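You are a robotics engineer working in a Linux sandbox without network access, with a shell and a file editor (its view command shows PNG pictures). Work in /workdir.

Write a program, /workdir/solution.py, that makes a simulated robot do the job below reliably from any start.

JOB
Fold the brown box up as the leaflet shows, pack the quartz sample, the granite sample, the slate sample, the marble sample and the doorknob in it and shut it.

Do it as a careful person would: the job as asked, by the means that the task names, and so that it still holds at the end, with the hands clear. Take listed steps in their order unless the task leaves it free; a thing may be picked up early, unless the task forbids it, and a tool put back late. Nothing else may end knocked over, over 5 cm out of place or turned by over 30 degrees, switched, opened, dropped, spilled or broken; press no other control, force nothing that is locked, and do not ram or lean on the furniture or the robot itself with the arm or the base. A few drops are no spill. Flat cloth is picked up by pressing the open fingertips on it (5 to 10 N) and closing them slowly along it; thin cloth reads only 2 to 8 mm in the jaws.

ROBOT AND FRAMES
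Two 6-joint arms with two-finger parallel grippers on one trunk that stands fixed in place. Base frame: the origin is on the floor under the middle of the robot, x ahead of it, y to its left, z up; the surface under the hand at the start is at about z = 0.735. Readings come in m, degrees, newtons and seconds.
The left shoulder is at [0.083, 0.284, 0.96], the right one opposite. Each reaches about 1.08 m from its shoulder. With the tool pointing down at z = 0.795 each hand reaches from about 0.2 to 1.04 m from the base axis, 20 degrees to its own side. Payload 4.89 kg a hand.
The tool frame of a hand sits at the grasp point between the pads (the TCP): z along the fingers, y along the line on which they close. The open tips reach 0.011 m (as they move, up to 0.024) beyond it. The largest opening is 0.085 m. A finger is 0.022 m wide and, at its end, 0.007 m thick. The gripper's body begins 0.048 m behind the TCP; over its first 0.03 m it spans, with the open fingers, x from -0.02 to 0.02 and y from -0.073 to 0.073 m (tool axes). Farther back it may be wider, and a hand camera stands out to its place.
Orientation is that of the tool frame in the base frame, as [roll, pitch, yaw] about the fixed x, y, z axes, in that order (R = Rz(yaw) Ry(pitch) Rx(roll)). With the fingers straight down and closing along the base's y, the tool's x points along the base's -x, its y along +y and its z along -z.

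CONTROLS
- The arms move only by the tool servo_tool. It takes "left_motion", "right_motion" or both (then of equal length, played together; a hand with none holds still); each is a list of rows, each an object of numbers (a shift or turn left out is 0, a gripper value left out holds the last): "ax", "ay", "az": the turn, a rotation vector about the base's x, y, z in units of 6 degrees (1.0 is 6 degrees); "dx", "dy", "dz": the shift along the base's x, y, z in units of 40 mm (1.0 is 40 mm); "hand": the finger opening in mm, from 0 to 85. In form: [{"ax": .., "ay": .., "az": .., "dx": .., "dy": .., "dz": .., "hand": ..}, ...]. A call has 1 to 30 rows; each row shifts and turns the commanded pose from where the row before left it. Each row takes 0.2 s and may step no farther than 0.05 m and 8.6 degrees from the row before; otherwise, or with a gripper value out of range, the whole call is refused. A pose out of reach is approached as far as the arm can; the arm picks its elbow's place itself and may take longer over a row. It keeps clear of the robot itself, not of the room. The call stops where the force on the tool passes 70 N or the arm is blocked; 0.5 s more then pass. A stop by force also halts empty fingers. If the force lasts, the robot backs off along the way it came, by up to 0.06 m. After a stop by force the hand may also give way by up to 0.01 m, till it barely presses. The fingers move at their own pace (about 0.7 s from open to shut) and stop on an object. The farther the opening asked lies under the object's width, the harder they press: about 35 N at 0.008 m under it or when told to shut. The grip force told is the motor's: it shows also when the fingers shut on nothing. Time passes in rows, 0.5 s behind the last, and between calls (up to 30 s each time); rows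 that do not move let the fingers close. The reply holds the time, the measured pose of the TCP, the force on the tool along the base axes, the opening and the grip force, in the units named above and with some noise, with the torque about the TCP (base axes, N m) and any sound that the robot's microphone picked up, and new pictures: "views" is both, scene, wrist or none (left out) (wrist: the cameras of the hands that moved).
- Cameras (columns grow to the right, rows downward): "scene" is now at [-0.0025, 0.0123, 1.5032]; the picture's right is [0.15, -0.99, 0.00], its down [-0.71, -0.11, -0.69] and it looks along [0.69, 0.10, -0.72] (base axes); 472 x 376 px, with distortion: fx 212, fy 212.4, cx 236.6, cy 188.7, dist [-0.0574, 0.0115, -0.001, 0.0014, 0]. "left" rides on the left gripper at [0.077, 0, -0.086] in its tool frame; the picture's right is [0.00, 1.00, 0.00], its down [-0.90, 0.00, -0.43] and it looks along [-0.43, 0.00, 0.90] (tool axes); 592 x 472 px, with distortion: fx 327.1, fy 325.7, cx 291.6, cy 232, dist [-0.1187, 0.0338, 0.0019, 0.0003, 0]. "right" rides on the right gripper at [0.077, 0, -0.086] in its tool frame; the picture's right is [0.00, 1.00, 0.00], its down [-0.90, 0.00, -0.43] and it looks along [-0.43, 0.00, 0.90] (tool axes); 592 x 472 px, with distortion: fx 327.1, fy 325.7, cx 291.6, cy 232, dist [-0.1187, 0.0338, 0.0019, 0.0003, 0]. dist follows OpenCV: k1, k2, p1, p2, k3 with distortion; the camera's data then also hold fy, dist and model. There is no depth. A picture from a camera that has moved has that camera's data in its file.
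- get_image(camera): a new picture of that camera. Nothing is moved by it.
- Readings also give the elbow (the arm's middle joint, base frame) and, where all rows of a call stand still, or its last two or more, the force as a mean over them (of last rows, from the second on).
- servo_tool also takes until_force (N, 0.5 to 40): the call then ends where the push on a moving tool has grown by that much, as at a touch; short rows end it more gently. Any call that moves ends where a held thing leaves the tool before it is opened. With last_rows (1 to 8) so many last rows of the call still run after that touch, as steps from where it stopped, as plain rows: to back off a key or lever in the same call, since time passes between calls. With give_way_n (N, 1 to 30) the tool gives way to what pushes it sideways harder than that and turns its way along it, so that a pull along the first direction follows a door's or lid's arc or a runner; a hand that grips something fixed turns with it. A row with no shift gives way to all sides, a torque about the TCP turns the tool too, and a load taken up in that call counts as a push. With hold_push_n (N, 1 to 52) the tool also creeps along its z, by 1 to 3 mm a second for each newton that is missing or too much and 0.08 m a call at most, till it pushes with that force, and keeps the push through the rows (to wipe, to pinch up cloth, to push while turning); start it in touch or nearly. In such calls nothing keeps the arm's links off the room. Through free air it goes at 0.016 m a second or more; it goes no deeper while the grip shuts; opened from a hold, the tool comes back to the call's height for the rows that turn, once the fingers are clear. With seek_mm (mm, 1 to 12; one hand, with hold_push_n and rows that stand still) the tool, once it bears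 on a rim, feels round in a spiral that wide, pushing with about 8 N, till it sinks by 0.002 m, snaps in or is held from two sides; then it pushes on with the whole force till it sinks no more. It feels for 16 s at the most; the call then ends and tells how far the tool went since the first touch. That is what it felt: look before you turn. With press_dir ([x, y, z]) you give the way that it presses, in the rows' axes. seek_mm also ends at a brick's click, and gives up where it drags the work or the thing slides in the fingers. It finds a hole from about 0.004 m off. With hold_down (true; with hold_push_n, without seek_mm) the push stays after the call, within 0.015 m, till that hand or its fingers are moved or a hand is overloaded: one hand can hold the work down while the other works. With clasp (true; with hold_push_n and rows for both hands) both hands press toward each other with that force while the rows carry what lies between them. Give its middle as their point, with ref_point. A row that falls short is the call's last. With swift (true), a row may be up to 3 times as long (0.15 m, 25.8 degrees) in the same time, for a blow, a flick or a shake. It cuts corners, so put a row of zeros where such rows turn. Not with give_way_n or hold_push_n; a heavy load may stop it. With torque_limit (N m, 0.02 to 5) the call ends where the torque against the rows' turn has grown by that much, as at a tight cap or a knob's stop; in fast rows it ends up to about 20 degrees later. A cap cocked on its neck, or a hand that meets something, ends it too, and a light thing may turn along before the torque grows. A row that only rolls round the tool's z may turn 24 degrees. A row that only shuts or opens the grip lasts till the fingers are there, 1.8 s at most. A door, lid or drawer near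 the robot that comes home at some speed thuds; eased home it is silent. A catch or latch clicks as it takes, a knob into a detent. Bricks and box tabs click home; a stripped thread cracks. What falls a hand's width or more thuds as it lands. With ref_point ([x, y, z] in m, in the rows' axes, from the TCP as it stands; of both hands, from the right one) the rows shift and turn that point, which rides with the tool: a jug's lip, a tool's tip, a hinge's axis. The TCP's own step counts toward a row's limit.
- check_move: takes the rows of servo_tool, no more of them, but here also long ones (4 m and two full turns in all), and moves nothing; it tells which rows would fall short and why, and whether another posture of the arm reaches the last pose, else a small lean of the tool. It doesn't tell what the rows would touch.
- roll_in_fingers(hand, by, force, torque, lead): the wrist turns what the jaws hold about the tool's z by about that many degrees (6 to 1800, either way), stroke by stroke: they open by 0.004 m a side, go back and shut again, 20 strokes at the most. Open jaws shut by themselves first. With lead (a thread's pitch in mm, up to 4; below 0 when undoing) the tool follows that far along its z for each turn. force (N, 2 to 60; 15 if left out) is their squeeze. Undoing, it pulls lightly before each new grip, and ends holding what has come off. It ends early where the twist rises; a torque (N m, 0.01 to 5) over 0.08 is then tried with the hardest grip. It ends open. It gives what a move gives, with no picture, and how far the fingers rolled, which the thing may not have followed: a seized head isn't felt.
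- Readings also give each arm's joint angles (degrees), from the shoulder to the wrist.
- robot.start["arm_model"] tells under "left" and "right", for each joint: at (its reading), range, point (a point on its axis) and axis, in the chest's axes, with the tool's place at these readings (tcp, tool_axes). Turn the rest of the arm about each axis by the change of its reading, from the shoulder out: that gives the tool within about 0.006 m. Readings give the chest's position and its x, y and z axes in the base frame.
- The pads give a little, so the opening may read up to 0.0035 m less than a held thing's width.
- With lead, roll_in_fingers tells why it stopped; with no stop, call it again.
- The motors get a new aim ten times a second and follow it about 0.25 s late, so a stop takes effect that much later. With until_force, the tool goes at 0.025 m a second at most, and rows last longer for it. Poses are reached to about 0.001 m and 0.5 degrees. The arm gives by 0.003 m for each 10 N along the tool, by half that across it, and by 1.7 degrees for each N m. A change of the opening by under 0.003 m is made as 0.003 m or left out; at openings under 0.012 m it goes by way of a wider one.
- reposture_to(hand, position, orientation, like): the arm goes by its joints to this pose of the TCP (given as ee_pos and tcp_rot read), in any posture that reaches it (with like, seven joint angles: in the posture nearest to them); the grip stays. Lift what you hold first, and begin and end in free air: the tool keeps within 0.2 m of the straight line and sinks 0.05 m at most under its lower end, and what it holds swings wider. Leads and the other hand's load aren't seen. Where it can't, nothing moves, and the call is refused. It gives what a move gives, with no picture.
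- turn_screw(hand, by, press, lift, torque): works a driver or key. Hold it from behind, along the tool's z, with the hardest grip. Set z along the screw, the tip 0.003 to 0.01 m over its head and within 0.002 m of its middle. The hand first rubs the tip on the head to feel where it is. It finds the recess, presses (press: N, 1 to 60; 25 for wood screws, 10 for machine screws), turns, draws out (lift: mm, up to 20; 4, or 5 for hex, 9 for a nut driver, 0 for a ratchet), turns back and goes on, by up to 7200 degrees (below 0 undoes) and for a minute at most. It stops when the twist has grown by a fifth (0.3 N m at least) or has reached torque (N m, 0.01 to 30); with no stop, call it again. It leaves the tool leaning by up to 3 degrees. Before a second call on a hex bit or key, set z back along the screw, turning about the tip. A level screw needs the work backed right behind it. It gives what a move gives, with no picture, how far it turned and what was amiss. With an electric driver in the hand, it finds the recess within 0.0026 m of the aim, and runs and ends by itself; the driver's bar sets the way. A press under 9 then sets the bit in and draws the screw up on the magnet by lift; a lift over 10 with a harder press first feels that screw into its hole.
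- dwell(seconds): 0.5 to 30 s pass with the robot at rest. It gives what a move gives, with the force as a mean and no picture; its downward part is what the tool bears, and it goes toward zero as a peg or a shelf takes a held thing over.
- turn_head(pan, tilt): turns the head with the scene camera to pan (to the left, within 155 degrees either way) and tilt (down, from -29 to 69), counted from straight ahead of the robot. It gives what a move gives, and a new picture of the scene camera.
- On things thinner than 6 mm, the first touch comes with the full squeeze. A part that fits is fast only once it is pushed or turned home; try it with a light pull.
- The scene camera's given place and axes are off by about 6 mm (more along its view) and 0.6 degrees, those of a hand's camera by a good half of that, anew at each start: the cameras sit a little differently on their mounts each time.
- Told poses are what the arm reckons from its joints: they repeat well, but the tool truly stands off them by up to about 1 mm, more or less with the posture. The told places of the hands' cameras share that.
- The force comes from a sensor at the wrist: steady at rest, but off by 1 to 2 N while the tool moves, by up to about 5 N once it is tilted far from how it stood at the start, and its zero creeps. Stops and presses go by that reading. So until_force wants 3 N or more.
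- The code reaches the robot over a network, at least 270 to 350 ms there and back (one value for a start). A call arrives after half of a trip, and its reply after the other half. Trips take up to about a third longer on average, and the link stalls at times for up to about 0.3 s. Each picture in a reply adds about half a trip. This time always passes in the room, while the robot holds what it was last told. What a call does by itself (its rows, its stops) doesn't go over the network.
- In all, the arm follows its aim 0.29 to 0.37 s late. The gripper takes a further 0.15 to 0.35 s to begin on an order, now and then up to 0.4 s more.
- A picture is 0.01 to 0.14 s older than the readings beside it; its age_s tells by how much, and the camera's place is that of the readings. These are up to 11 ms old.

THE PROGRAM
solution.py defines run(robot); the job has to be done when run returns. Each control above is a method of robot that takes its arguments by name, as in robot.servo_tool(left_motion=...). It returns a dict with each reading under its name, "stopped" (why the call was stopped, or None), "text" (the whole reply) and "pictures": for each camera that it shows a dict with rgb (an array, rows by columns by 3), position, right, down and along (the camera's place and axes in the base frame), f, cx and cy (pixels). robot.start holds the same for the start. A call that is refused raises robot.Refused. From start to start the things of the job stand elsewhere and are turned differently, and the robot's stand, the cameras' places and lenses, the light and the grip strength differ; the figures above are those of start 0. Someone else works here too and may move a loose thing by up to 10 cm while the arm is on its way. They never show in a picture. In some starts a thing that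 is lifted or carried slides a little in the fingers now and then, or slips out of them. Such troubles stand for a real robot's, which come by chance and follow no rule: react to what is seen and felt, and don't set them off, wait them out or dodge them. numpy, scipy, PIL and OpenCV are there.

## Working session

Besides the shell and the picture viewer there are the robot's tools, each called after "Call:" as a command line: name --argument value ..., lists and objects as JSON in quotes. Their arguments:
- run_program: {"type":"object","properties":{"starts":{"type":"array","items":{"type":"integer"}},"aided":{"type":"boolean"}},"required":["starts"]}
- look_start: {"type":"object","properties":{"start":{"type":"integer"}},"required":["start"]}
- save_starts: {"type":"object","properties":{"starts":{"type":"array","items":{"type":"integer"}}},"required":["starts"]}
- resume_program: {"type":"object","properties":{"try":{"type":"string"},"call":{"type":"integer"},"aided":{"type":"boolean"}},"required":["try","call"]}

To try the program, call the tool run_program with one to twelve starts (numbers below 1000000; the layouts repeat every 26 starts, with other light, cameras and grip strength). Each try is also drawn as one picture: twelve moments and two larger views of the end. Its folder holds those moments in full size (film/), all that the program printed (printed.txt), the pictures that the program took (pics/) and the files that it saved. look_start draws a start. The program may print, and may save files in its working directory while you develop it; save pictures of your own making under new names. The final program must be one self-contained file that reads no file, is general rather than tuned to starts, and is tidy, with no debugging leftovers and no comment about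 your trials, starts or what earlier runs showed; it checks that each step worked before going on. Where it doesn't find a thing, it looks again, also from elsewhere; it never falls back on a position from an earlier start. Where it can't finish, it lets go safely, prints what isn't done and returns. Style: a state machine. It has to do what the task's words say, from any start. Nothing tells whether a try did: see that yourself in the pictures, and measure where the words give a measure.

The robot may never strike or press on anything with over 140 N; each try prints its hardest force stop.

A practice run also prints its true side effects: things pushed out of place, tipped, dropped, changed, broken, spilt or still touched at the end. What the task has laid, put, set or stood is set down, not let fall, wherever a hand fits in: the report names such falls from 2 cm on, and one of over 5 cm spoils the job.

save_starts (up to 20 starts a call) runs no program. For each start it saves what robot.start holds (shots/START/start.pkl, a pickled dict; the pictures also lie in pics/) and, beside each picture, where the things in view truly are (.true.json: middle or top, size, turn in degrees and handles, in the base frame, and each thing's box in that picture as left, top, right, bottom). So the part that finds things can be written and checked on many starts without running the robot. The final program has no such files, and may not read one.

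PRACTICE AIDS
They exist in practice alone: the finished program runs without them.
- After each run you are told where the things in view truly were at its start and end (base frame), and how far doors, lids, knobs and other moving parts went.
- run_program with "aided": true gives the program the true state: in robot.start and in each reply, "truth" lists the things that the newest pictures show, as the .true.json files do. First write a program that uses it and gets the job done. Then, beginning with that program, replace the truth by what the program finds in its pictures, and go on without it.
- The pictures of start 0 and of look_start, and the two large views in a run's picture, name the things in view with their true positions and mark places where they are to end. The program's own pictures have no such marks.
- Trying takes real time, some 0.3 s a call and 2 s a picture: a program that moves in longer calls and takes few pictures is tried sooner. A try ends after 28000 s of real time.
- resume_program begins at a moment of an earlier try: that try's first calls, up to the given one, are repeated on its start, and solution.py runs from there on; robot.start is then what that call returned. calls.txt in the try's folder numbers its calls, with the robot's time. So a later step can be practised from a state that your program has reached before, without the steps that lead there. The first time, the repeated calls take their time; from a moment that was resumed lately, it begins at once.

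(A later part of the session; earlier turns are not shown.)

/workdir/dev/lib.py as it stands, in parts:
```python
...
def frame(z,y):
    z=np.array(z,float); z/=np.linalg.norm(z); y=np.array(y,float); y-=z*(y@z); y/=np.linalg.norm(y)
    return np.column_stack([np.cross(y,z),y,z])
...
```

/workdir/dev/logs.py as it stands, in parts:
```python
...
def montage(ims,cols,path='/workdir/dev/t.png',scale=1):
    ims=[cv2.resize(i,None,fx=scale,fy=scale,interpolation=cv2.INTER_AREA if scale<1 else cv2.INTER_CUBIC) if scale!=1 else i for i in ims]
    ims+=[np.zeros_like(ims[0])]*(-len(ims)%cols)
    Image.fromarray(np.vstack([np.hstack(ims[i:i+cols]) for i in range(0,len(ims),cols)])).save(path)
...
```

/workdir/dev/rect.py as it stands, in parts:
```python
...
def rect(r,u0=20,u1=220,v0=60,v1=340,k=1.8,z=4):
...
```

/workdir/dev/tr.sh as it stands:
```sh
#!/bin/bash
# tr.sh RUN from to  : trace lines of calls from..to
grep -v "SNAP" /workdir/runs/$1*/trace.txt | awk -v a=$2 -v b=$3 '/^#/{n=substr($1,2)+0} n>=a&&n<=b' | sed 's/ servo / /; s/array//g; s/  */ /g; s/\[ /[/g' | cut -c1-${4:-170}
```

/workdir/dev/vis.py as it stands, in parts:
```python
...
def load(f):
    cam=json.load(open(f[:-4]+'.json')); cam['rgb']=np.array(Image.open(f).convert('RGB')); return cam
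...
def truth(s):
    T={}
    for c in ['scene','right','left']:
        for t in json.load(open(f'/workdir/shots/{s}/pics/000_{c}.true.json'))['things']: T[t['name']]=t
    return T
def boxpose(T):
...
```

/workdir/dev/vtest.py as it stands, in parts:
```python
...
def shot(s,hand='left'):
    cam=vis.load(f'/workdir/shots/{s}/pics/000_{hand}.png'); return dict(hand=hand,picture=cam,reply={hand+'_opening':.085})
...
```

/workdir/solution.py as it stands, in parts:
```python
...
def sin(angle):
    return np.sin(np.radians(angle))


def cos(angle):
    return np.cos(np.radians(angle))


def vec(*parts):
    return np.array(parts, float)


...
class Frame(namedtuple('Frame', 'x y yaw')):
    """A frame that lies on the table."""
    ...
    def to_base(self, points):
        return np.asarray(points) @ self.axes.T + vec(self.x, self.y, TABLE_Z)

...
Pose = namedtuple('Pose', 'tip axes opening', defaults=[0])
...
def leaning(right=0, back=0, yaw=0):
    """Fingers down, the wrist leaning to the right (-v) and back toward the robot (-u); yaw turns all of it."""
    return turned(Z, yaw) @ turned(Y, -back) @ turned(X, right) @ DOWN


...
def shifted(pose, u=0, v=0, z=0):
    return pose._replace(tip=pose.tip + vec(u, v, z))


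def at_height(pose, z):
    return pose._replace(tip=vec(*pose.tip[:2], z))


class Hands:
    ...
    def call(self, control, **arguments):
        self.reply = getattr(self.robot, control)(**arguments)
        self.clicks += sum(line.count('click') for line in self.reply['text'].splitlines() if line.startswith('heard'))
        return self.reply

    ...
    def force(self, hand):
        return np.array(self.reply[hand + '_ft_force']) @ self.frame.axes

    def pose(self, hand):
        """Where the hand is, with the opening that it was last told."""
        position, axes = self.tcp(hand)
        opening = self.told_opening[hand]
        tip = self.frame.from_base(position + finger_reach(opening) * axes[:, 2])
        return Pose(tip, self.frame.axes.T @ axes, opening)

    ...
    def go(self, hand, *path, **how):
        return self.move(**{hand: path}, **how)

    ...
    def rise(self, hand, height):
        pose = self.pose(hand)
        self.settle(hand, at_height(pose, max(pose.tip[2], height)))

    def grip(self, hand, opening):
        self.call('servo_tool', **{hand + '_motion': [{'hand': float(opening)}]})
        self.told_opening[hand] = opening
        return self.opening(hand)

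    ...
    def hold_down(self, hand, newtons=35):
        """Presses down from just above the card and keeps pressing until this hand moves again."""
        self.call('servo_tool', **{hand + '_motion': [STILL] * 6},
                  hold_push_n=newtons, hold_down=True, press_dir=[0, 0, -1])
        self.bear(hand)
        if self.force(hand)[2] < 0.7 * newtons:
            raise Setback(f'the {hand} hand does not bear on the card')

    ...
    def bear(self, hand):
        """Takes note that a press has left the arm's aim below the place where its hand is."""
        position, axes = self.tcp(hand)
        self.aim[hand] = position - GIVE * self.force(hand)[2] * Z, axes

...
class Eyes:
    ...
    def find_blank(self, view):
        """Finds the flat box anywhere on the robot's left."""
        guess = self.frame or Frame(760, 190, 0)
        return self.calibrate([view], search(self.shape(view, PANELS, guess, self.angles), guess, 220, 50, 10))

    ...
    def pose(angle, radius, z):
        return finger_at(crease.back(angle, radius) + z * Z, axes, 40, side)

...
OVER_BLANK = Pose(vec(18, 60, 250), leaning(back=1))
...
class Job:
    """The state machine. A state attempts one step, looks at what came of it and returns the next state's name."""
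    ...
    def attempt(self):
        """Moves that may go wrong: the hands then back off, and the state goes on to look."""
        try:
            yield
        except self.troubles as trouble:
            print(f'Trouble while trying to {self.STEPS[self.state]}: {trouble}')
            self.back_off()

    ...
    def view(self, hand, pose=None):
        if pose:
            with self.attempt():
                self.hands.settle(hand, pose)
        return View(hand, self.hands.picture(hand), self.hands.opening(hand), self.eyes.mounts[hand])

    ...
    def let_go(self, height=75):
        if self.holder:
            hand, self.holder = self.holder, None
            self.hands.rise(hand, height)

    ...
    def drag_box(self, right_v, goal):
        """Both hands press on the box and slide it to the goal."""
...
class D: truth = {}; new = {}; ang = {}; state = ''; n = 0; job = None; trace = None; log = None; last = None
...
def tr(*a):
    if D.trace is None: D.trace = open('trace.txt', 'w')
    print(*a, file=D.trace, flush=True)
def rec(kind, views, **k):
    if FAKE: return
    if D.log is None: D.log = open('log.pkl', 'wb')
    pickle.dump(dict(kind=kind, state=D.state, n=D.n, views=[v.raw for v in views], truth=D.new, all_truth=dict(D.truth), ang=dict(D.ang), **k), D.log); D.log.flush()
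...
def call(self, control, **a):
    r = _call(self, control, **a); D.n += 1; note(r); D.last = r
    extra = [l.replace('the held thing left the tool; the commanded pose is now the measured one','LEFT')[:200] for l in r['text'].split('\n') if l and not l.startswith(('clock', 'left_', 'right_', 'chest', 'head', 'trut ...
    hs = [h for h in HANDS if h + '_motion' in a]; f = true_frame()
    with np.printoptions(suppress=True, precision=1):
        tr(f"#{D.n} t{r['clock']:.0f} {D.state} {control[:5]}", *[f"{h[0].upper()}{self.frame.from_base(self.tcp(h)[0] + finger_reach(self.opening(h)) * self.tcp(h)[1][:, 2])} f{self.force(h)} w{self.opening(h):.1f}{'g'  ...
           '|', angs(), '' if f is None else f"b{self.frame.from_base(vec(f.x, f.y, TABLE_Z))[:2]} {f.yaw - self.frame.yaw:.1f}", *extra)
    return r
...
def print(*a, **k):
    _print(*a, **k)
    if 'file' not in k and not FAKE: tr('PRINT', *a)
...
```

View /workdir/dev/t.png

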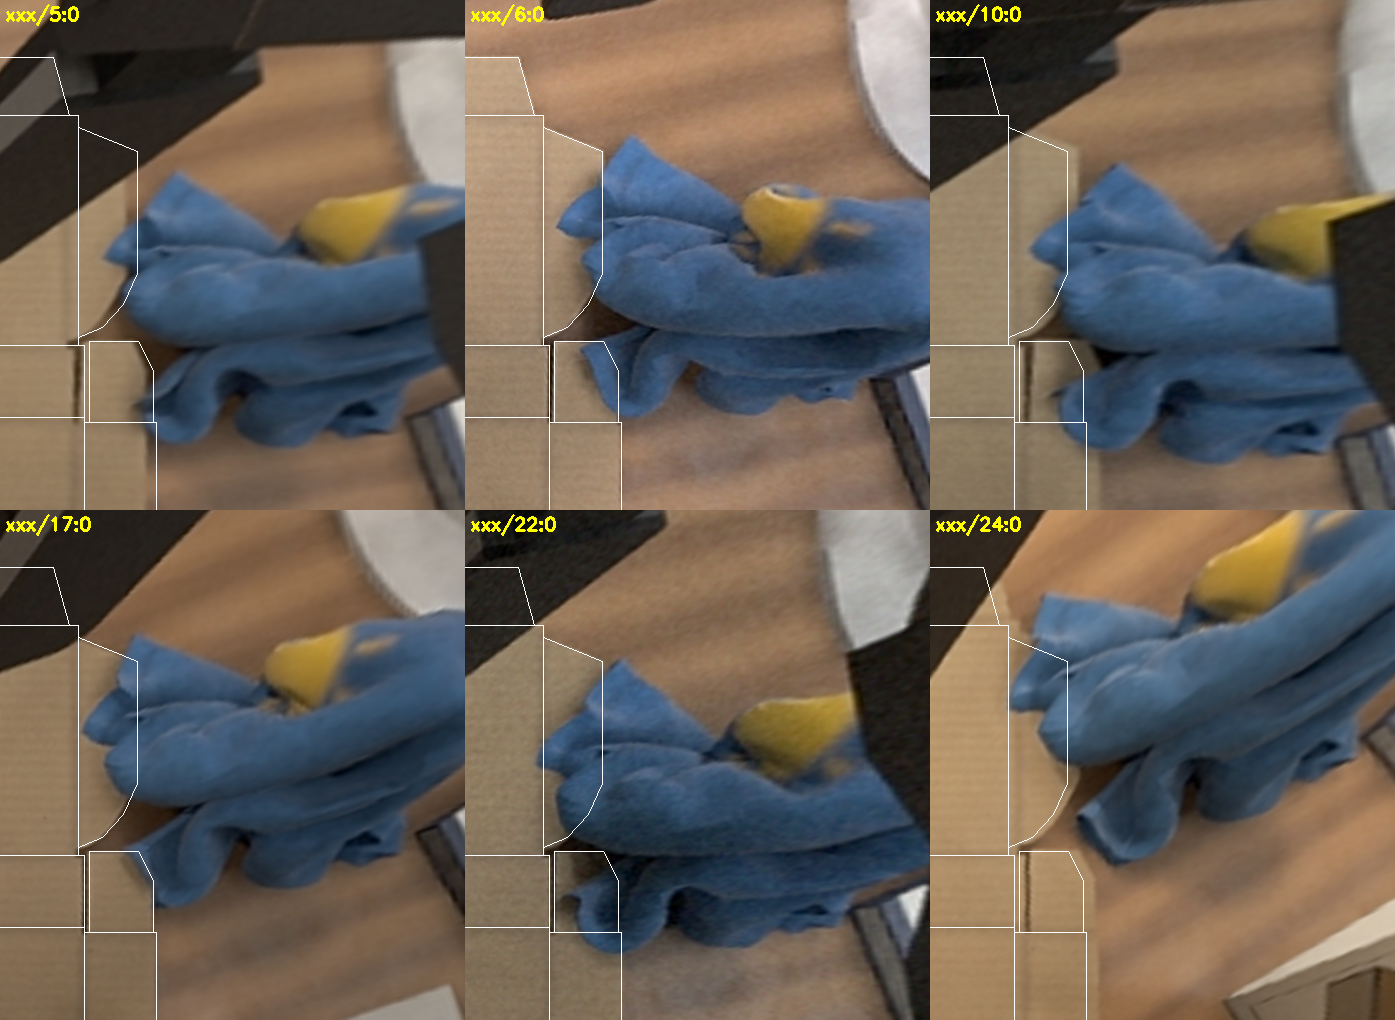

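```bash
cd /workdir && tail -22 runs/034_start24/solution.py; dev/tr.sh 034_start24 7 40 130 | grep -v picture; tail -18 runs/036_start24/solution.py | head -8; cat dev/build.py; python3 - <<'E'
import pickle
for k in (17,22,24):
    s=pickle.load(open(f'/workdir/shots/{k}/start.pkl','rb')); print(k,s['left_ee_pos'],s['pictures']['left']['f'])
E
```

```text
def free_blank(self):
    D.state='free_blank'; hands=self.hands
    def snap(p=None):
        v=self.view('left',p); rec('pic',[v])
    snap(Pose(vec(175,240,70),leaning(back=15),85))
    self.hold('right', Pose(vec(-50, 60, 9), leaning(back=40, yaw=50), 80))
    p=Pose(vec(124,255,70),leaning(back=25,yaw=10),60)
    hands.go('left',p)
    hands.go('left', at_height(p, 3), touch=5)
    hands.hold_down('left',10)
    hands.call('servo_tool',left_motion=[{'hand':float(w)} for w in (52,44,36,28,20,12,0,0,0,0)],hold_push_n=8,press_dir=[0,0,-1])
    hands.told_opening['left']=0; hands.bear('left')
    p=shifted(hands.pose('left'),z=2)
    for k in range(9):
        hands.go('left',shifted(p,u=6*k,v=3*k,z=k*1.0),step=3,rest=3,carrying=True)
    snap()
    hands.grip('left',40)
    hands.rise('left',70)
    snap(Pose(vec(175,240,70),leaning(back=15),85))
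    self.let_go()
    raise Stop
Job.free_blank=free_blank
#7 t15 free_blank L[175. 239.9 70.1] f[-0.8 0.4 -0.1] w85.2 | b[-4.2 3.7] -0.1
#9 t20 free_blank R[-49.6 60. 11.4] f[-0.9 1.3 4. ] w80.4 | b[-4.8 3.7] -0.2
#10 t23 free_blank R[-49.9 60.1 10.6] f[-1.1 -2.7 33.7] w83.6g | b[-4.8 3.7] -0.2
#11 t26 free_blank L[124.2 254.5 70.1] f[-0.8 0.8 -1. ] w60.4 | b[-4.7 3.6] -0.2
#12 t30 free_blank L[123.8 254.7 16.4] f[-0. 1. 2.1] w60.4 | b[-4.7 3.7] -0.3 stopped in row 2 (left hand): the force on the tool 
#13 t32 free_blank L[124.5 254.4 13.6] f[-1. -1.2 9.5] w61.2 | b[-4.7 3.7] -0.3
#14 t37 free_blank L[127.4 254. 13.1] f[2.4 -2.7 8.1] w6.8g | b[-4.5 3.9] -0.1
#15 t39 free_blank L[126.7 254.9 14.8] f[1.7 -1.3 2. ] w6.5g | b[-4.5 3.9] -0.1
#16 t41 free_blank L[131.3 258.3 14.7] f[-2. -0.8 1.9] w6.5g | b[-4.5 3.9] -0.1
#17 t43 free_blank L[137.3 261.5 15.2] f[-3.9 -1.8 0.5] w6.5g | b[-4.4 4.1] -0.1
#18 t45 free_blank L[142.1 264.2 15.6] f[-5.1 -1.8 0.1] w6.5g | b[-4.4 4. ] -0.3
#19 t48 free_blank L[147.7 267.1 16.3] f[-7.8 -2.3 -0.5] w6.0g | b[-4.3 3.9] -0.4
#20 t50 free_blank L[153.1 269.9 16.9] f[-7.6 -2.4 -1.1] w6.0g | b[-4.2 4. ] -0.6
#21 t53 free_blank L[160.1 273.9 18.1] f[-4.3 -1.1 -0.8] w5.6g | b[-4.2 3.9] -0.6
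#22 t55 free_blank L[166.1 276.5 18.5] f[-4.8 -1.4 -1.2] w5.3g | b[-4.2 4. ] -0.7
#23 t57 free_blank L[172.6 280. 20.4] f[-1.4 0.1 -1.4] w5.3g | b[-4.2 4. ] -0.6
#25 t60 free_blank L[172.1 280.1 21.9] f[-1.2 0.1 -1.6] w40.5 | b[-4.3 4.1] -0.6
#26 t62 free_blank L[169.7 282.2 67.1] f[0.1 0.3 -1.9] w40.5 | b[-4.3 4.1] -0.6
#27 t64 free_blank L[175.4 239.8 70.4] f[-0.9 0.5 -0.3] w85.2 | b[-4.3 4.1] -0.6
#29 t67 free_blank R[-49.6 58.5 69.7] f[-1. -0.3 0. ] w85.2 | b[-4.2 4. ] -0.6 stopped in row 3 (right hand): LEFT
#30 t68 free_blank R[-48.5 61.3 74.7] f[-1.3 -0. 0.2] w80.4 | b[-4.2 4. ] -0.7
PRINT END t68 n30 {}
    snap(look)
    self.hold('right', Pose(vec(-30, 60, 9), leaning(back=40, yaw=50), 80))
    p=Pose(vec(84,245,70),leaning(back=20,yaw=10),50)
    hands.go('left',p)
    hands.go('left', at_height(p, 3), touch=5)
    hands.hold_down('left',8)
    hands.call('servo_tool',left_motion=[{'hand':float(w)} for w in (40,30,20,0,0,0,0)],hold_push_n=8,press_dir=[0,0,-1])
    hands.told_opening['left']=0; hands.bear('left')
"""build.py [final] [truth=0/1] [stop=state] [verbose=1] [snap=RUN:n] [out=path]"""
import sys,glob,json,re,ast
o=dict(a.split('=',1) if '=' in a else (a,'1') for a in sys.argv[1:])
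src=''.join(open(f).read() for f in sorted(glob.glob('/workdir/dev/src/*.py')))
if 'final' not in o:
    snap=None
    if 'snap' in o:
        r,n=o['snap'].split(':')
        for l in open(glob.glob(f'/workdir/runs/{r}*/trace.txt')[0]):
            if l.startswith('==') and f' n={n} ' in l: snap=eval(l.split('SNAP',1)[1]); snap['n']=int(n)
        assert snap
    src+=f"\n\nFAKE={int(o.get('fake',0))}; STOP_AT={o.get('stop')!r}; VERBOSE={int(o.get('verbose',0))}; SNAP={snap!r}\n"+open('/workdir/dev/shim.py').read()
    if 'extra' in o: src+='\n'+open(o['extra']).read()
open(o.get('out','/workdir/solution.py'),'w').write(src)
17 [0.6329, 0.2321, 1.0726] 327.1
22 [0.6328, 0.3205, 0.9816] 327.1
24 [0.5128, 0.2259, 1.0288] 327.1
```

Call:
save_starts --starts '[48,50,76]'

```text
shots/48: start.pkl, pics/000_scene.true.json, pics/000_right.true.json, pics/000_left.true.json
shots/50: start.pkl, pics/000_scene.true.json, pics/000_right.true.json, pics/000_left.true.json
shots/76: start.pkl, pics/000_scene.true.json, pics/000_right.true.json, pics/000_left.true.json
```

```bash
cd /workdir && python3 - <<'E'
import pickle
for k in (17,22,24,48,50,76):
    s=pickle.load(open(f'/workdir/shots/{k}/start.pkl','rb')); print(k,s['left_ee_pos'],s['pictures']['left']['f'],s['pictures']['scene']['position'],s['pictures']['left']['rgb'].mean())
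E
```

```text
17 [0.6329, 0.2321, 1.0726] 327.1 [-4.0000e-04 -6.0000e-04  1.5051e+00] 71.24923771759047
22 [0.6328, 0.3205, 0.9816] 327.1 [0.0017 0.0082 1.5097] 72.66632190983356
24 [0.5128, 0.2259, 1.0288] 327.1 [-0.0049  0.0137  1.4998] 87.53417387196518
48 [0.6344, 0.3288, 1.0533] 327.1 [-1.1000e-03  6.7000e-03  1.5043e+00] 85.54019816956787
50 [0.6314, 0.2992, 1.0159] 327.1 [-2.7000e-03 -2.0000e-04  1.5014e+00] 86.07231662276683
76 [0.6322, 0.2867, 1.06] 327.1 [-0.0038  0.0121  1.501 ] 86.43019330241258
```

```bash
cd /workdir && cat > dev/t4.py <<'E'
import sys; sys.path.insert(0,'/workdir/dev')
from rect import *
ims=[]
for k in map(int,sys.argv[1:]):
    T=vis.truth(k); c,yaw=vis.boxpose({n:t for n,t in T.items() if 'centre' in t}); F=(c[0]*1000,c[1]*1000,np.degrees(yaw))
    print(k,np.array(F),{n[:8]:(1000*np.array(t['centre'][:2])).round().tolist() for n,t in T.items() if 'centre' in t and 'brown' not in n})
    v=shot(k); v['truth']={}
    ims.append(rect(dict(views=[v],frame=F,run=f'xxx_start{k}',n=0),u0=20,u1=330,v0=20,v1=360,k=1.2))
montage(ims,3)
E
python3 dev/t4.py 24 50 76 22 48
```

```text
24 [698.  205.  -30.6] {'quartz s': [647.0, -171.0], 'granite ': [637.0, -104.0], 'slate sa': [732.0, -159.0], 'marble s': [722.0, -91.0], 'doorknob': [802.0, -114.0], 'blue swa': [721.0, -126.0]}
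50 [698.  205.  -30.5] {'quartz s': [647.0, -171.0], 'granite ': [637.0, -104.0], 'slate sa': [732.0, -159.0], 'marble s': [722.0, -91.0], 'doorknob': [802.0, -114.0], 'blue swa': [721.0, -126.0]}
76 [698.  205.  -30.5] {'quartz s': [647.0, -171.0], 'granite ': [637.0, -103.0], 'slate sa': [732.0, -159.0], 'marble s': [722.0, -91.0], 'doorknob': [802.0, -114.0], 'blue swa': [721.0, -126.0]}
22 [815.  239.  -11.3] {'quartz s': [715.0, -111.0], 'granite ': [708.0, -44.0], 'slate sa': [801.0, -102.0], 'marble s': [794.0, -34.0], 'doorknob': [873.0, -60.0]}
48 [815.  239.  -11.3] {'quartz s': [715.0, -111.0], 'granite ': [708.0, -44.0], 'slate sa': [801.0, -102.0], 'marble s': [794.0, -34.0], 'doorknob': [873.0, -60.0], 'blue swa': [791.0, -69.0]}
```

View /workdir/dev/t.png

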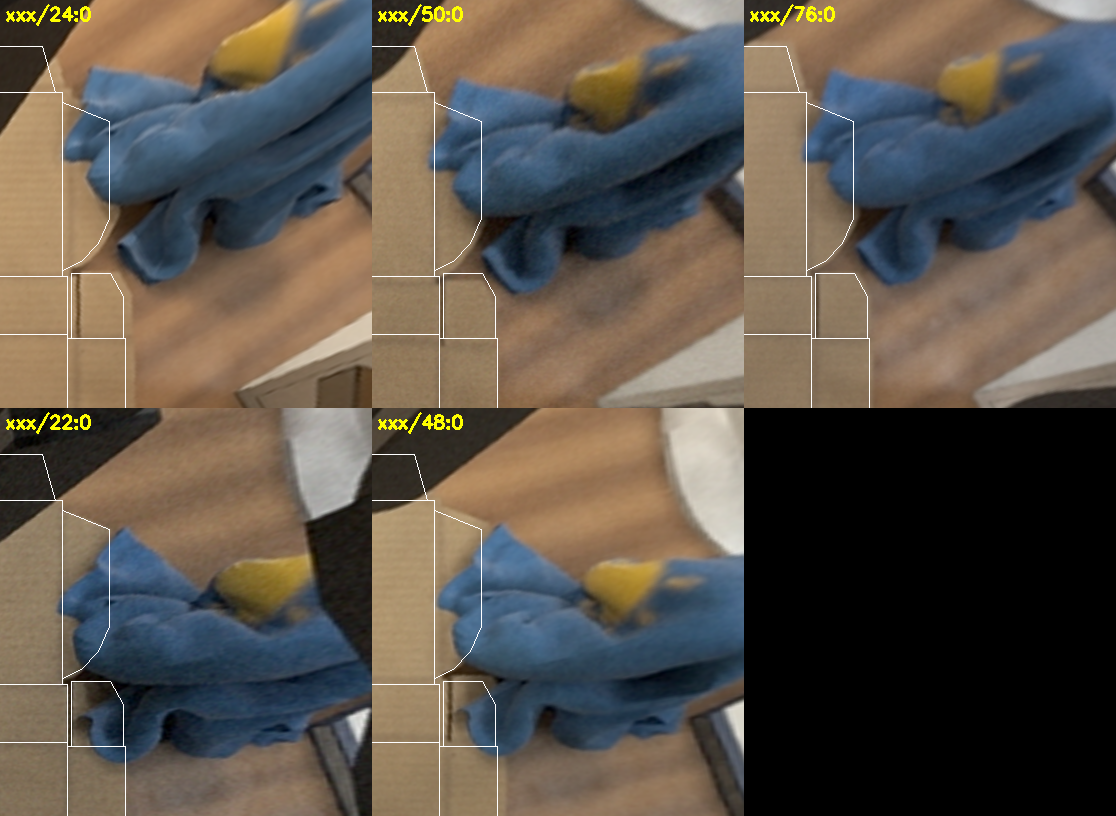

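```bash
cd /workdir && cat > dev/x1.py <<'E'
def tee():
    return [(1000 * np.array(v['centre'])).round() for k, v in D.new.items() if 'shirt' in k]
PLAN = {0.2259: ((92, 250, 56), (-100, 105), 33), 0.2992: ((92, 250, 56), (-35, 0), 66), 0.2867: ((122, 240, 75), (-35, 0), 62),
        0.3205: ((94, 210, 56), (-45, -10), 64), 0.3288: ((122, 200, 75), (-100, 105), 30), 0.2321: ((122, 218, 75), (-100, 105), 32)}
def free_blank(self):
    D.state='free_blank'; hands=self.hands
    (pu,pv,w),hold,way=PLAN[round(hands.robot.start['left_ee_pos'][1],4)]
    tr('PLAN',pu,pv,w,hold,way)
    def snap(p=None,h='left'):
        v=self.view(h,p); rec('pic',[v],frame=tuple(hands.frame)); tr('TEE', tee())
    look=Pose(vec(110,170,150),leaning(yaw=-90),85)
    snap(look)
    yaw=hands.frame.yaw
    h=Pose(vec(*hold,9),leaning(back=32,yaw=42-yaw))
    p=Pose(vec(pu,pv,90),leaning(back=15,yaw=-yaw-10),w)
    with self.attempt():
        hands.go('left',p)
        hands.go('right',at_height(h,95),h); hands.hold_down('right',52); self.holder='right'
        hands.go('left', at_height(p, 3), touch=5)
        hands.hold_down('left',8)
        hands.call('servo_tool',left_motion=[{'hand':float(x)} for x in list(range(w-6,12,-6))+[0,0,0,0]],hold_push_n=8,press_dir=[0,0,-1])
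        hands.told_opening['left']=0; hands.bear('left')
        p=shifted(hands.pose('left'),z=3); peak=0; low=0
        for k in range(1,17):
            ok=hands.go('left',shifted(p,u=9*k*cos(way),v=9*k*sin(way),z=min(k*1.5,8)),step=3,rest=2,carrying=True)
            f=np.linalg.norm(hands.force('left')[:2]); peak=max(peak,f); tr('   R',hands.pose('right').tip.round(1),hands.force('right').round(1))
            if k%3==0: snap()
            low+=f<3.5 and (peak>6 or k>5)
            if not ok or f>50 or low>=2: break
        hands.go('left',shifted(p,u=max(9*k*cos(way),45),v=3*k*sin(way),z=15),step=10,rest=2)
        hands.grip('left',50)
        hands.rise('left',110)
    snap(look)
    for k in range(2):
        with self.attempt():
            self.let_go(); v=self.view('left',OVER_BLANK)
            if self.eyes.find_blank(v): hands.frame=self.eyes.frame
            self.drag_box(-105, Frame(*hands.frame.to_base(-35 * X)[:2], hands.frame.yaw))
        snap(look)
    raise Stop
Job.free_blank=free_blank
E
python3 dev/build.py extra=dev/x1.py; python3 -c "import ast;ast.parse(open('solution.py').read())"
```

```text
(no output)
```

Call:
run_program --starts '[24,50,76,22,48,17]' --aided true

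```text
start 24: the program ran to its end; ended at 138 s after 54 calls; force stops 0; side effects: none; picture: runs/045_start24/film.png
truly, at the start (base frame, m): brown box middle [0.698, 0.205, 0.737], turned -31.0 degrees; quartz sample middle [0.647, -0.171, 0.753], turned -82.0 degrees; brown box inside top [0.698, 0.206, 0.738], turned -31.0 degrees; granite sample middle [0.637, -0.104, 0.753], turned -82.0 degrees; slate sample middle [0.732, -0.159, 0.753], turned -82.0 degrees; marble sample middle [0.722, -0.091, 0.753], turned -82.0 degrees; doorknob middle [0.802, -0.114, 0.754], turned -82.0 degrees; brown box left front ear middle [0.556, 0.163, 0.737], turned to 0.0 degrees (shut 90.0, open 0.0); brown box left side middle [0.611, 0.256, 0.737], turned to 0.1 degrees (shut 90.0, open 0.0); blue swatch board middle [0.721, -0.126, 0.739], turned -82.0 degrees; brown box front wall middle [0.644, 0.114, 0.737], turned to -0.0 degrees (shut 90.0, open 0.0); brown box wall top middle [0.63, 0.09, 0.737], turned to 0.0 degrees (shut 90.0, open 0.0); brown box inner wall middle [0.616, 0.067, 0.737], turned to 0.0 degrees (shut 90.0, open 0.0); brown box left back ear middle [0.665, 0.346, 0.737], turned to 0.0 degrees (shut 90.0, open 0.0); brown box back wall middle [0.751, 0.296, 0.737], turned to 0.5 degrees (shut 90.0, open 0.0); brown box right front ear middle [0.73, 0.061, 0.737], turned to -0.0 degrees (shut 90.0, open 0.0)
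truly, at the end (base frame, m): brown box middle [0.637, 0.252, 0.737], turned -43.0 degrees; quartz sample middle [0.647, -0.171, 0.753], turned -82.0 degrees; brown box inside top [0.638, 0.253, 0.738], turned -43.0 degrees; granite sample middle [0.637, -0.104, 0.753], turned -82.0 degrees; marble sample middle [0.722, -0.091, 0.753], turned -82.0 degrees; doorknob middle [0.802, -0.114, 0.754], turned -82.0 degrees; brown box front wall middle [0.565, 0.175, 0.737], turned to -0.0 degrees (shut 90.0, open 0.0); brown box wall top middle [0.547, 0.155, 0.737], turned to 0.2 degrees (shut 90.0, open 0.0); brown box inner wall middle [0.528, 0.135, 0.737], turned to 0.0 degrees (shut 90.0, open 0.0); brown box right front ear middle [0.638, 0.105, 0.737], turned to 0.2 degrees (shut 90.0, open 0.0); brown box left front ear middle [0.491, 0.242, 0.737], turned to 0.2 degrees (shut 90.0, open 0.0); brown box right lid wing middle [0.846, 0.344, 0.738], turned to 1.4 degrees (shut 90.0, open 0.0); brown box right back ear middle [0.782, 0.261, 0.737], turned to 0.0 degrees (shut 90.0, open 0.0); brown box right side middle [0.711, 0.184, 0.737], turned to 0.0 degrees (shut 90.0, open 0.0); brown box left side middle [0.564, 0.321, 0.737], turned to 0.6 degrees (shut 90.0, open 0.0); brown box lid middle [0.778, 0.403, 0.738], turned to 0.9 degrees (shut 90.0, open 0.0)
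truly, parts that move: brown box left front ear turns from 90 (shut) to 0 (open) degrees: 0 at the start, 0 to 0.2 on the way, 0.2 at the end; brown box left side turns from 90 (shut) to 0 (open) degrees: 0.1 at the start, -0.1 to 6.5 on the way, 0.6 at the end; brown box front wall turns from 90 (shut) to 0 (open) degrees: -0 at the start, -0 to 0.2 on the way, -0 at the end; brown box wall top turns from 90 (shut) to 0 (open) degrees: 0 at the start, 0 to 0.2 on the way, 0.2 at the end; brown box inner wall turns from 90 (shut) to 0 (open) degrees: 0 at the start, 0 to 0 on the way, 0 at the end; brown box left back ear turns from 90 (shut) to 0 (open) degrees: 0 at the start, 0 to 2.3 on the way, 0 at the end; brown box back wall turns from 90 (shut) to 0 (open) degrees: 0.5 at the start, -0.1 to 11.3 on the way, 0.1 at the end; brown box right front ear turns from 90 (shut) to 0 (open) degrees: -0 at the start, -0 to 0.3 on the way, 0.2 at the end
END t137 n54  {}

start 50: the program ran to its end; ended at 141 s after 75 calls; force stops 0; side effects: none; picture: runs/045_start50/film.png
truly, at the start (base frame, m): brown box middle [0.698, 0.205, 0.737], turned -31.0 degrees; quartz sample middle [0.647, -0.171, 0.753], turned -82.0 degrees; brown box inside top [0.698, 0.206, 0.738], turned -31.0 degrees; granite sample middle [0.637, -0.104, 0.753], turned -82.0 degrees; slate sample middle [0.732, -0.159, 0.753], turned -82.0 degrees; marble sample middle [0.722, -0.091, 0.753], turned -82.0 degrees; doorknob middle [0.802, -0.114, 0.754], turned -82.0 degrees; brown box left side middle [0.611, 0.256, 0.737], turned to 0.1 degrees (shut 90.0, open 0.0); brown box left back ear middle [0.665, 0.346, 0.737], turned to 0.0 degrees (shut 90.0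, open 0.0); brown box back wall middle [0.751, 0.296, 0.737], turned to 0.5 degrees (shut 90.0, open 0.0); blue swatch board middle [0.721, -0.126, 0.739], turned -82.0 degrees; brown box left front ear middle [0.556, 0.163, 0.737], turned to 0.0 degrees (shut 90.0, open 0.0); brown box left lid wing middle [0.726, 0.431, 0.738], turned to -0.0 degrees (shut 90.0, open 0.0); brown box front wall middle [0.644, 0.114, 0.737], turned to -0.0 degrees (shut 90.0, open 0.0); brown box lid middle [0.802, 0.382, 0.738], turned to 0.4 degrees (shut 90.0, open 0.0); brown box wall top middle [0.63, 0.09, 0.737], turned to 0.0 degrees (shut 90.0, open 0.0)
truly, at the end (base frame, m): brown box middle [0.641, 0.244, 0.737], turned -33.0 degrees; quartz sample middle [0.647, -0.171, 0.753], turned -82.0 degrees; brown box inside top [0.642, 0.246, 0.738], turned -33.0 degrees; granite sample middle [0.637, -0.104, 0.753], turned -82.0 degrees; marble sample middle [0.722, -0.091, 0.753], turned -82.0 degrees; brown box front wall middle [0.584, 0.155, 0.736], turned to -0.0 degrees (shut 90.0, open 0.0); brown box wall top middle [0.569, 0.132, 0.737], turned to 0.1 degrees (shut 90.0, open 0.0); brown box inner wall middle [0.555, 0.109, 0.737], turned to -0.0 degrees (shut 90.0, open 0.0); brown box left front ear middle [0.499, 0.208, 0.737], turned to 0.0 degrees (shut 90.0, open 0.0); brown box right front ear middle [0.668, 0.1, 0.737], turned to 0.0 degrees (shut 90.0, open 0.0); brown box right lid wing middle [0.83, 0.372, 0.737], turned to 1.4 degrees (shut 90.0, open 0.0); brown box right back ear middle [0.782, 0.279, 0.737], turned to 0.0 degrees (shut 90.0, open 0.0); brown box left side middle [0.556, 0.299, 0.737], turned to 0.1 degrees (shut 90.0, open 0.0);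 brown box right side middle [0.726, 0.19, 0.737], turned to 0.0 degrees (shut 90.0, open 0.0); brown box lid middle [0.753, 0.418, 0.736], turned to 0.0 degrees (shut 90.0, open 0.0); small blue t-shirt middle [0.968, 0.314, 0.762], its own corners (two of the hem, then the upper outer ends) [[0.865, 0.274, 0.739], [0.952, 0.264, 0.737], [1.037, 0.23, 0.736], [0.972, 0.432, 0.736]], the middle of its top edge [1.066, 0.336, 0.748], 25% lying open
truly, parts that move: brown box left side turns from 90 (shut) to 0 (open) degrees: 0.1 at the start, 0.1 to 0.1 on the way, 0.1 at the end; brown box left back ear turns from 90 (shut) to 0 (open) degrees: 0 at the start, 0 to 0 on the way, 0 at the end; brown box back wall turns from 90 (shut) to 0 (open) degrees: 0.5 at the start, 0 to 1.9 on the way, -0 at the end; brown box left front ear turns from 90 (shut) to 0 (open) degrees: 0 at the start, 0 to 0 on the way, 0 at the end; brown box left lid wing turns from 90 (shut) to 0 (open) degrees: -0 at the start, -0 to -0 on the way, 0 at the end; brown box front wall turns from 90 (shut) to 0 (open) degrees: -0 at the start, -0 to -0 on the way, -0 at the end; brown box lid turns from 90 (shut) to 0 (open) degrees: 0.4 at the start, 0 to 0.7 on the way, 0 at the end; brown box wall top turns from 90 (shut) to 0 (open) degrees: 0 at the start, 0 to 0.1 on the way, 0.1 at the end
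END t140 n75  {}

start 76: the program ran to its end; ended at 137 s after 54 calls; force stops 1, the hardest at 90 N; side effects: child tee was pushed out of place; picture: runs/045_start76/film.png
truly, at the start (base frame, m): brown box middle [0.698, 0.205, 0.737], turned -31.0 degrees; quartz sample middle [0.647, -0.171, 0.753], turned -82.0 degrees; brown box inside top [0.698, 0.206, 0.738], turned -31.0 degrees; granite sample middle [0.637, -0.103, 0.753], turned -82.0 degrees; slate sample middle [0.732, -0.159, 0.753], turned -82.0 degrees; marble sample middle [0.722, -0.091, 0.753], turned -82.0 degrees; doorknob middle [0.802, -0.114, 0.754], turned -82.0 degrees; brown box left side middle [0.611, 0.256, 0.737], turned to 0.1 degrees (shut 90.0, open 0.0); brown box left back ear middle [0.665, 0.346, 0.737], turned to 0.0 degrees (shut 90.0, open 0.0); brown box back wall middle [0.751, 0.296, 0.737], turned to 0.5 degrees (shut 90.0, open 0.0); blue swatch board middle [0.721, -0.126, 0.739], turned -82.0 degrees; brown box left front ear middle [0.556, 0.163, 0.737], turned to 0.0 degrees (shut 90.0, open 0.0); brown box left lid wing middle [0.726, 0.431, 0.738], turned to -0.0 degrees (shut 90.0, open 0.0); brown box front wall middle [0.644, 0.114, 0.737], turned to -0.0 degrees (shut 90.0, open 0.0); brown box lid middle [0.802, 0.382, 0.738], turned to 0.4 degrees (shut 90.0, open 0.0); brown box wall top middle [0.63, 0.09, 0.737], turned to 0.0 degrees (shut 90.0, open 0.0)
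truly, at the end (base frame, m): brown box middle [0.68, 0.269, 0.737], turned -37.0 degrees; quartz sample middle [0.647, -0.171, 0.753], turned -82.0 degrees; brown box inside top [0.681, 0.27, 0.738], turned -37.0 degrees; granite sample middle [0.637, -0.103, 0.753], turned -82.0 degrees; marble sample middle [0.722, -0.091, 0.753], turned -82.0 degrees; brown box front wall middle [0.616, 0.185, 0.736], turned to -0.0 degrees (shut 90.0, open 0.0); brown box wall top middle [0.599, 0.163, 0.737], turned to 0.4 degrees (shut 90.0, open 0.0); brown box inner wall middle [0.583, 0.141, 0.737], turned to -0.0 degrees (shut 90.0, open 0.0); brown box left front ear middle [0.535, 0.244, 0.737], turned to 0.7 degrees (shut 90.0, open 0.0); brown box right front ear middle [0.694, 0.122, 0.737], turned to 0.9 degrees (shut 90.0, open 0.0); brown box right lid wing middle [0.879, 0.38, 0.738], turned to 1.5 degrees (shut 90.0, open 0.0); brown box right back ear middle [0.823, 0.291, 0.737], turned to 0.3 degrees (shut 90.0, open 0.0); brown box left side middle [0.6, 0.33, 0.737], turned to 0.5 degrees (shut 90.0, open 0.0); brown box right side middle [0.76, 0.208, 0.737], turned to 0.4 degrees (shut 90.0, open 0.0); brown box lid middle [0.805, 0.433, 0.738], turned to 0.6 degrees (shut 90.0, open 0.0); brown box back wall middle [0.744, 0.353, 0.737], turned to 0.1 degrees (shut 90.0, open 0.0)
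truly, parts that move: brown box left side turns from 90 (shut) to 0 (open) degrees: 0.1 at the start, 0.1 to 0.7 on the way, 0.5 at the end; brown box left back ear turns from 90 (shut) to 0 (open) degrees: 0 at the start, 0 to 0.2 on the way, 0.2 at the end; brown box back wall turns from 90 (shut) to 0 (open) degrees: 0.5 at the start, 0.1 to 2.6 on the way, 0.1 at the end; brown box left front ear turns from 90 (shut) to 0 (open) degrees: 0 at the start, 0 to 2.9 on the way, 0.7 at the end; brown box left lid wing turns from 90 (shut) to 0 (open) degrees: -0 at the start, -0 to 0.2 on the way, 0.2 at the end; brown box front wall turns from 90 (shut) to 0 (open) degrees: -0 at the start, -0 to 3.2 on the way, -0 at the end; brown box lid turns from 90 (shut) to 0 (open) degrees: 0.4 at the start, -0.5 to 1.9 on the way, 0.6 at the end; brown box wall top turns from 90 (shut) to 0 (open) degrees: 0 at the start, 0 to 0.4 on the way, 0.4 at the end
Trouble while trying to free_blank: stopped in row 5 (right hand): the force on the tool passed its limit at 90 N (the readings are from after the stop); the commanded pose is now the measured one
END t136 n54  {}

start 22: the program ran to its end; ended at 125 s after 71 calls; force stops 0; side effects: child tee was pushed out of place; picture: runs/045_start22/film.png
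truly, at the start (base frame, m): brown box middle [0.815, 0.239, 0.738], turned -11.0 degrees; quartz sample middle [0.715, -0.111, 0.753], turned -84.0 degrees; brown box inside top [0.816, 0.241, 0.74], turned -11.0 degrees; granite sample middle [0.708, -0.044, 0.753], turned -84.0 degrees; slate sample middle [0.801, -0.102, 0.753], turned -84.0 degrees; marble sample middle [0.794, -0.034, 0.753], turned -84.0 degrees; doorknob middle [0.873, -0.06, 0.754], turned -84.0 degrees; brown box left side middle [0.717, 0.259, 0.737], turned to 0.2 degrees (shut 90.0, open 0.0); brown box left back ear middle [0.737, 0.362, 0.739], turned to -0.0 degrees (shut 90.0, open 0.0); brown box left front ear middle [0.696, 0.154, 0.737], turned to 0.6 degrees (shut 90.0, open 0.0); brown box left lid wing middle [0.768, 0.462, 0.737], turned to -0.0 degrees (shut 90.0, open 0.0); brown box back wall middle [0.836, 0.343, 0.739], turned to -0.9 degrees (shut 90.0, open 0.0); brown box front wall middle [0.795, 0.135, 0.737], turned to 0.4 degrees (shut 90.0, open 0.0); brown box lid middle [0.856, 0.442, 0.738], turned to -0.3 degrees (shut 90.0, open 0.0); brown box wall top middle [0.789, 0.109, 0.737], turned to 0.1 degrees (shut 90.0, open 0.0); brown box inner wall middle [0.784, 0.082, 0.737], turned to 0.1 degrees (shut 90.0, open 0.0)
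truly, at the end (base frame, m): brown box middle [0.742, 0.257, 0.737], turned -12.0 degrees; quartz sample middle [0.715, -0.111, 0.753], turned -84.0 degrees; brown box inside top [0.742, 0.259, 0.739], turned -12.0 degrees; granite sample middle [0.708, -0.044, 0.753], turned -84.0 degrees; slate sample middle [0.801, -0.102, 0.753], turned -84.0 degrees; marble sample middle [0.794, -0.034, 0.753], turned -84.0 degrees; doorknob middle [0.873, -0.06, 0.754], turned -84.0 degrees; brown box front wall middle [0.72, 0.154, 0.737], turned to 0.5 degrees (shut 90.0, open 0.0); brown box wall top middle [0.714, 0.127, 0.737], turned to 0.4 degrees (shut 90.0, open 0.0); brown box inner wall middle [0.708, 0.101, 0.738], turned to 0.1 degrees (shut 90.0, open 0.0); brown box left front ear middle [0.621, 0.173, 0.737], turned to 0.7 degrees (shut 90.0, open 0.0); brown box right front ear middle [0.818, 0.131, 0.738], turned to 0.4 degrees (shut 90.0, open 0.0); small blue t-shirt middle [0.956, 0.383, 0.763], its own corners (two of the hem, then the upper outer ends) [[0.846, 0.342, 0.742], [0.962, 0.321, 0.737], [1.047, 0.328, 0.737], [0.913, 0.489, 0.736]], the middle of its top edge [1.045, 0.437, 0.749], 26% lying open; brown box right lid wing middle [0.874, 0.443, 0.738], turned to 1.4 degrees (shut 90.0, open 0.0); brown box right back ear middle [0.862, 0.339, 0.74], turned to 1.3 degrees (shut 90.0, open 0.0); brown box left side middle [0.643, 0.278, 0.737], turned to 0.8 degrees (shut 90.0, open 0.0)
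truly, parts that move: brown box left side turns from 90 (shut) to 0 (open) degrees: 0.2 at the start, 0.2 to 1 on the way, 0.8 at the end; brown box left back ear turns from 90 (shut) to 0 (open) degrees: -0 at the start, -0 to -0 on the way, 0 at the end; brown box left front ear turns from 90 (shut) to 0 (open) degrees: 0.6 at the start, 0.6 to 0.7 on the way, 0.7 at the end; brown box left lid wing turns from 90 (shut) to 0 (open) degrees: -0 at the start, -0 to 0.3 on the way, 0.3 at the end; brown box back wall turns from 90 (shut) to 0 (open) degrees: -0.9 at the start, -1.3 to 1.1 on the way, -0.9 at the end; brown box front wall turns from 90 (shut) to 0 (open) degrees: 0.4 at the start, 0.2 to 0.7 on the way, 0.5 at the end; brown box lid turns from 90 (shut) to 0 (open) degrees: -0.3 at the start, -1 to 1 on the way, 0.9 at the end; brown box wall top turns from 90 (shut) to 0 (open) degrees: 0.1 at the start, 0.1 to 0.4 on the way, 0.4 at the end
END t124 n71  {}

start 48: the program ran to its end; ended at 134 s after 55 calls; force stops 0; side effects: child tee was pushed out of place; picture: runs/045_start48/film.png
truly, at the start (base frame, m): brown box middle [0.815, 0.239, 0.738], turned -11.0 degrees; quartz sample middle [0.715, -0.111, 0.753], turned -84.0 degrees; brown box inside top [0.816, 0.241, 0.74], turned -11.0 degrees; granite sample middle [0.708, -0.044, 0.753], turned -84.0 degrees; slate sample middle [0.801, -0.102, 0.753], turned -84.0 degrees; marble sample middle [0.794, -0.034, 0.753], turned -84.0 degrees; doorknob middle [0.873, -0.06, 0.754], turned -84.0 degrees; brown box left back ear middle [0.737, 0.362, 0.739], turned to -0.0 degrees (shut 90.0, open 0.0); brown box left side middle [0.717, 0.259, 0.737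], turned to 0.2 degrees (shut 90.0, open 0.0); blue swatch board middle [0.791, -0.069, 0.739], turned -84.0 degrees; brown box left front ear middle [0.696, 0.154, 0.737], turned to 0.6 degrees (shut 90.0, open 0.0); brown box left lid wing middle [0.768, 0.462, 0.737], turned to -0.0 degrees (shut 90.0, open 0.0); brown box back wall middle [0.836, 0.343, 0.739], turned to -0.9 degrees (shut 90.0, open 0.0); brown box lid middle [0.856, 0.442, 0.738], turned to -0.3 degrees (shut 90.0, open 0.0); brown box front wall middle [0.795, 0.135, 0.737], turned to 0.4 degrees (shut 90.0, open 0.0); brown box wall top middle [0.789, 0.109, 0.737], turned to 0.1 degrees (shut 90.0, open 0.0)
truly, at the end (base frame, m): brown box middle [0.743, 0.257, 0.738], turned -12.0 degrees; quartz sample middle [0.715, -0.111, 0.753], turned -84.0 degrees; brown box inside top [0.743, 0.258, 0.739], turned -12.0 degrees; granite sample middle [0.708, -0.044, 0.753], turned -84.0 degrees; slate sample middle [0.801, -0.102, 0.753], turned -84.0 degrees; marble sample middle [0.794, -0.034, 0.753], turned -84.0 degrees; doorknob middle [0.873, -0.06, 0.754], turned -84.0 degrees; brown box front wall middle [0.721, 0.153, 0.738], turned to 0.6 degrees (shut 90.0, open 0.0); brown box wall top middle [0.715, 0.126, 0.738], turned to 0.8 degrees (shut 90.0, open 0.0); brown box inner wall middle [0.71, 0.1, 0.738], turned to 0.1 degrees (shut 90.0, open 0.0); brown box right front ear middle [0.819, 0.131, 0.739], turned to 0.5 degrees (shut 90.0, open 0.0); brown box left front ear middle [0.622, 0.172, 0.737], turned to 0.6 degrees (shut 90.0, open 0.0); small blue t-shirt middle [0.976, 0.394, 0.759], its own corners (two of the hem, then the upper outer ends) [[0.848, 0.34, 0.744],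 [0.976, 0.326, 0.737], [1.053, 0.323, 0.738], [0.912, 0.474, 0.736]], the middle of its top edge [1.08, 0.421, 0.747], 28% lying open; brown box right lid wing middle [0.874, 0.443, 0.74], turned to 1.7 degrees (shut 90.0, open 0.0); brown box right back ear middle [0.863, 0.339, 0.74], turned to 0.4 degrees (shut 90.0, open 0.0); brown box right side middle [0.841, 0.236, 0.739], turned to 1.3 degrees (shut 90.0, open 0.0)
truly, parts that move: brown box left back ear turns from 90 (shut) to 0 (open) degrees: -0 at the start, -0.2 to -0 on the way, -0 at the end; brown box left side turns from 90 (shut) to 0 (open) degrees: 0.2 at the start, 0.2 to 1.1 on the way, 0.9 at the end; brown box left front ear turns from 90 (shut) to 0 (open) degrees: 0.6 at the start, 0.6 to 0.7 on the way, 0.6 at the end; brown box left lid wing turns from 90 (shut) to 0 (open) degrees: -0 at the start, -0 to 1.3 on the way, 1.1 at the end; brown box back wall turns from 90 (shut) to 0 (open) degrees: -0.9 at the start, -0.9 to 2.8 on the way, -0.7 at the end; brown box lid turns from 90 (shut) to 0 (open) degrees: -0.3 at the start, -0.6 to 1.4 on the way, 0.4 at the end; brown box front wall turns from 90 (shut) to 0 (open) degrees: 0.4 at the start, 0.3 to 0.8 on the way, 0.6 at the end; brown box wall top turns from 90 (shut) to 0 (open) degrees: 0.1 at the start, 0.1 to 0.8 on the way, 0.8 at the end
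Trouble while trying to free_blank: out of reach
Could not lift the left hand: out of reach
END t133 n55  {}

start 17: the program ran to its end; ended at 110 s after 45 calls; force stops 0; side effects: none; picture: runs/045_start17/film.png
truly, at the start (base frame, m): brown box middle [0.777, 0.189, 0.738], turned -19.0 degrees; quartz sample middle [0.718, -0.161, 0.753], turned -86.0 degrees; brown box inside top [0.778, 0.191, 0.739], turned -19.0 degrees; granite sample middle [0.713, -0.093, 0.753], turned -86.0 degrees; slate sample middle [0.804, -0.155, 0.753], turned -86.0 degrees; marble sample middle [0.799, -0.088, 0.753], turned -86.0 degrees; doorknob middle [0.877, -0.116, 0.754], turned -86.0 degrees; brown box left side middle [0.682, 0.222, 0.737], turned to 0.1 degrees (shut 90.0, open 0.0); brown box left front ear middle [0.647, 0.12, 0.737], turned to 0.1 degrees (shut 90.0, open 0.0); brown box left back ear middle [0.717, 0.321, 0.737], turned to -0.0 degrees (shut 90.0, open 0.0); blue swatch board middle [0.795, -0.122, 0.739], turned -86.0 degrees; brown box front wall middle [0.743, 0.089, 0.737], turned to -0.0 degrees (shut 90.0, open 0.0); brown box back wall middle [0.812, 0.289, 0.738], turned to 0.0 degrees (shut 90.0, open 0.0); brown box wall top middle [0.734, 0.063, 0.737], turned to -0.0 degrees (shut 90.0, open 0.0); brown box inner wall middle [0.725, 0.038, 0.737], turned to -0.0 degrees (shut 90.0, open 0.0); brown box left lid wing middle [0.76, 0.417, 0.737], turned to -0.0 degrees (shut 90.0, open 0.0)
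truly, at the end (base frame, m): brown box middle [0.71, 0.213, 0.737], turned -20.0 degrees; quartz sample middle [0.718, -0.161, 0.753], turned -86.0 degrees; brown box inside top [0.71, 0.214, 0.738], turned -20.0 degrees; granite sample middle [0.713, -0.093, 0.753], turned -86.0 degrees; slate sample middle [0.804, -0.155, 0.753], turned -86.0 degrees; marble sample middle [0.799, -0.088, 0.753], turned -86.0 degrees; doorknob middle [0.877, -0.116, 0.754], turned -86.0 degrees; brown box front wall middle [0.674, 0.113, 0.737], turned to -0.0 degrees (shut 90.0, open 0.0); brown box wall top middle [0.665, 0.087, 0.737], turned to 0.1 degrees (shut 90.0, open 0.0); brown box inner wall middle [0.656, 0.062, 0.737], turned to 0.0 degrees (shut 90.0, open 0.0); brown box left front ear middle [0.579, 0.145, 0.737], turned to 0.1 degrees (shut 90.0, open 0.0); brown box right front ear middle [0.768, 0.078, 0.737], turned to 0.1 degrees (shut 90.0, open 0.0); brown box right lid wing middle [0.865, 0.38, 0.737], turned to 0.2 degrees (shut 90.0, open 0.0); brown box right back ear middle [0.84, 0.278, 0.737], turned to 1.0 degrees (shut 90.0, open 0.0); brown box left side middle [0.615, 0.246, 0.737], turned to 0.2 degrees (shut 90.0, open 0.0); brown box right side middle [0.805, 0.179, 0.737], turned to 0.3 degrees (shut 90.0, open 0.0)
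truly, parts that move: brown box left side turns from 90 (shut) to 0 (open) degrees: 0.1 at the start, 0.1 to 0.6 on the way, 0.2 at the end; brown box left front ear turns from 90 (shut) to 0 (open) degrees: 0.1 at the start, 0.1 to 0.1 on the way, 0.1 at the end; brown box left back ear turns from 90 (shut) to 0 (open) degrees: -0 at the start, -0 to -0 on the way, 0 at the end; brown box front wall turns from 90 (shut) to 0 (open) degrees: -0 at the start, -0 to -0 on the way, -0 at the end; brown box back wall turns from 90 (shut) to 0 (open) degrees: 0 at the start, 0 to 1.6 on the way, -0 at the end; brown box wall top turns from 90 (shut) to 0 (open) degrees: -0 at the start, -0 to 0.1 on the way, 0.1 at the end; brown box inner wall turns from 90 (shut) to 0 (open) degrees: -0 at the start, -0 to -0 on the way, 0 at the end; brown box left lid wing turns from 90 (shut) to 0 (open) degrees: -0 at the start, -0 to 0.4 on the way, 0.4 at the end
END t109 n45  {}
```

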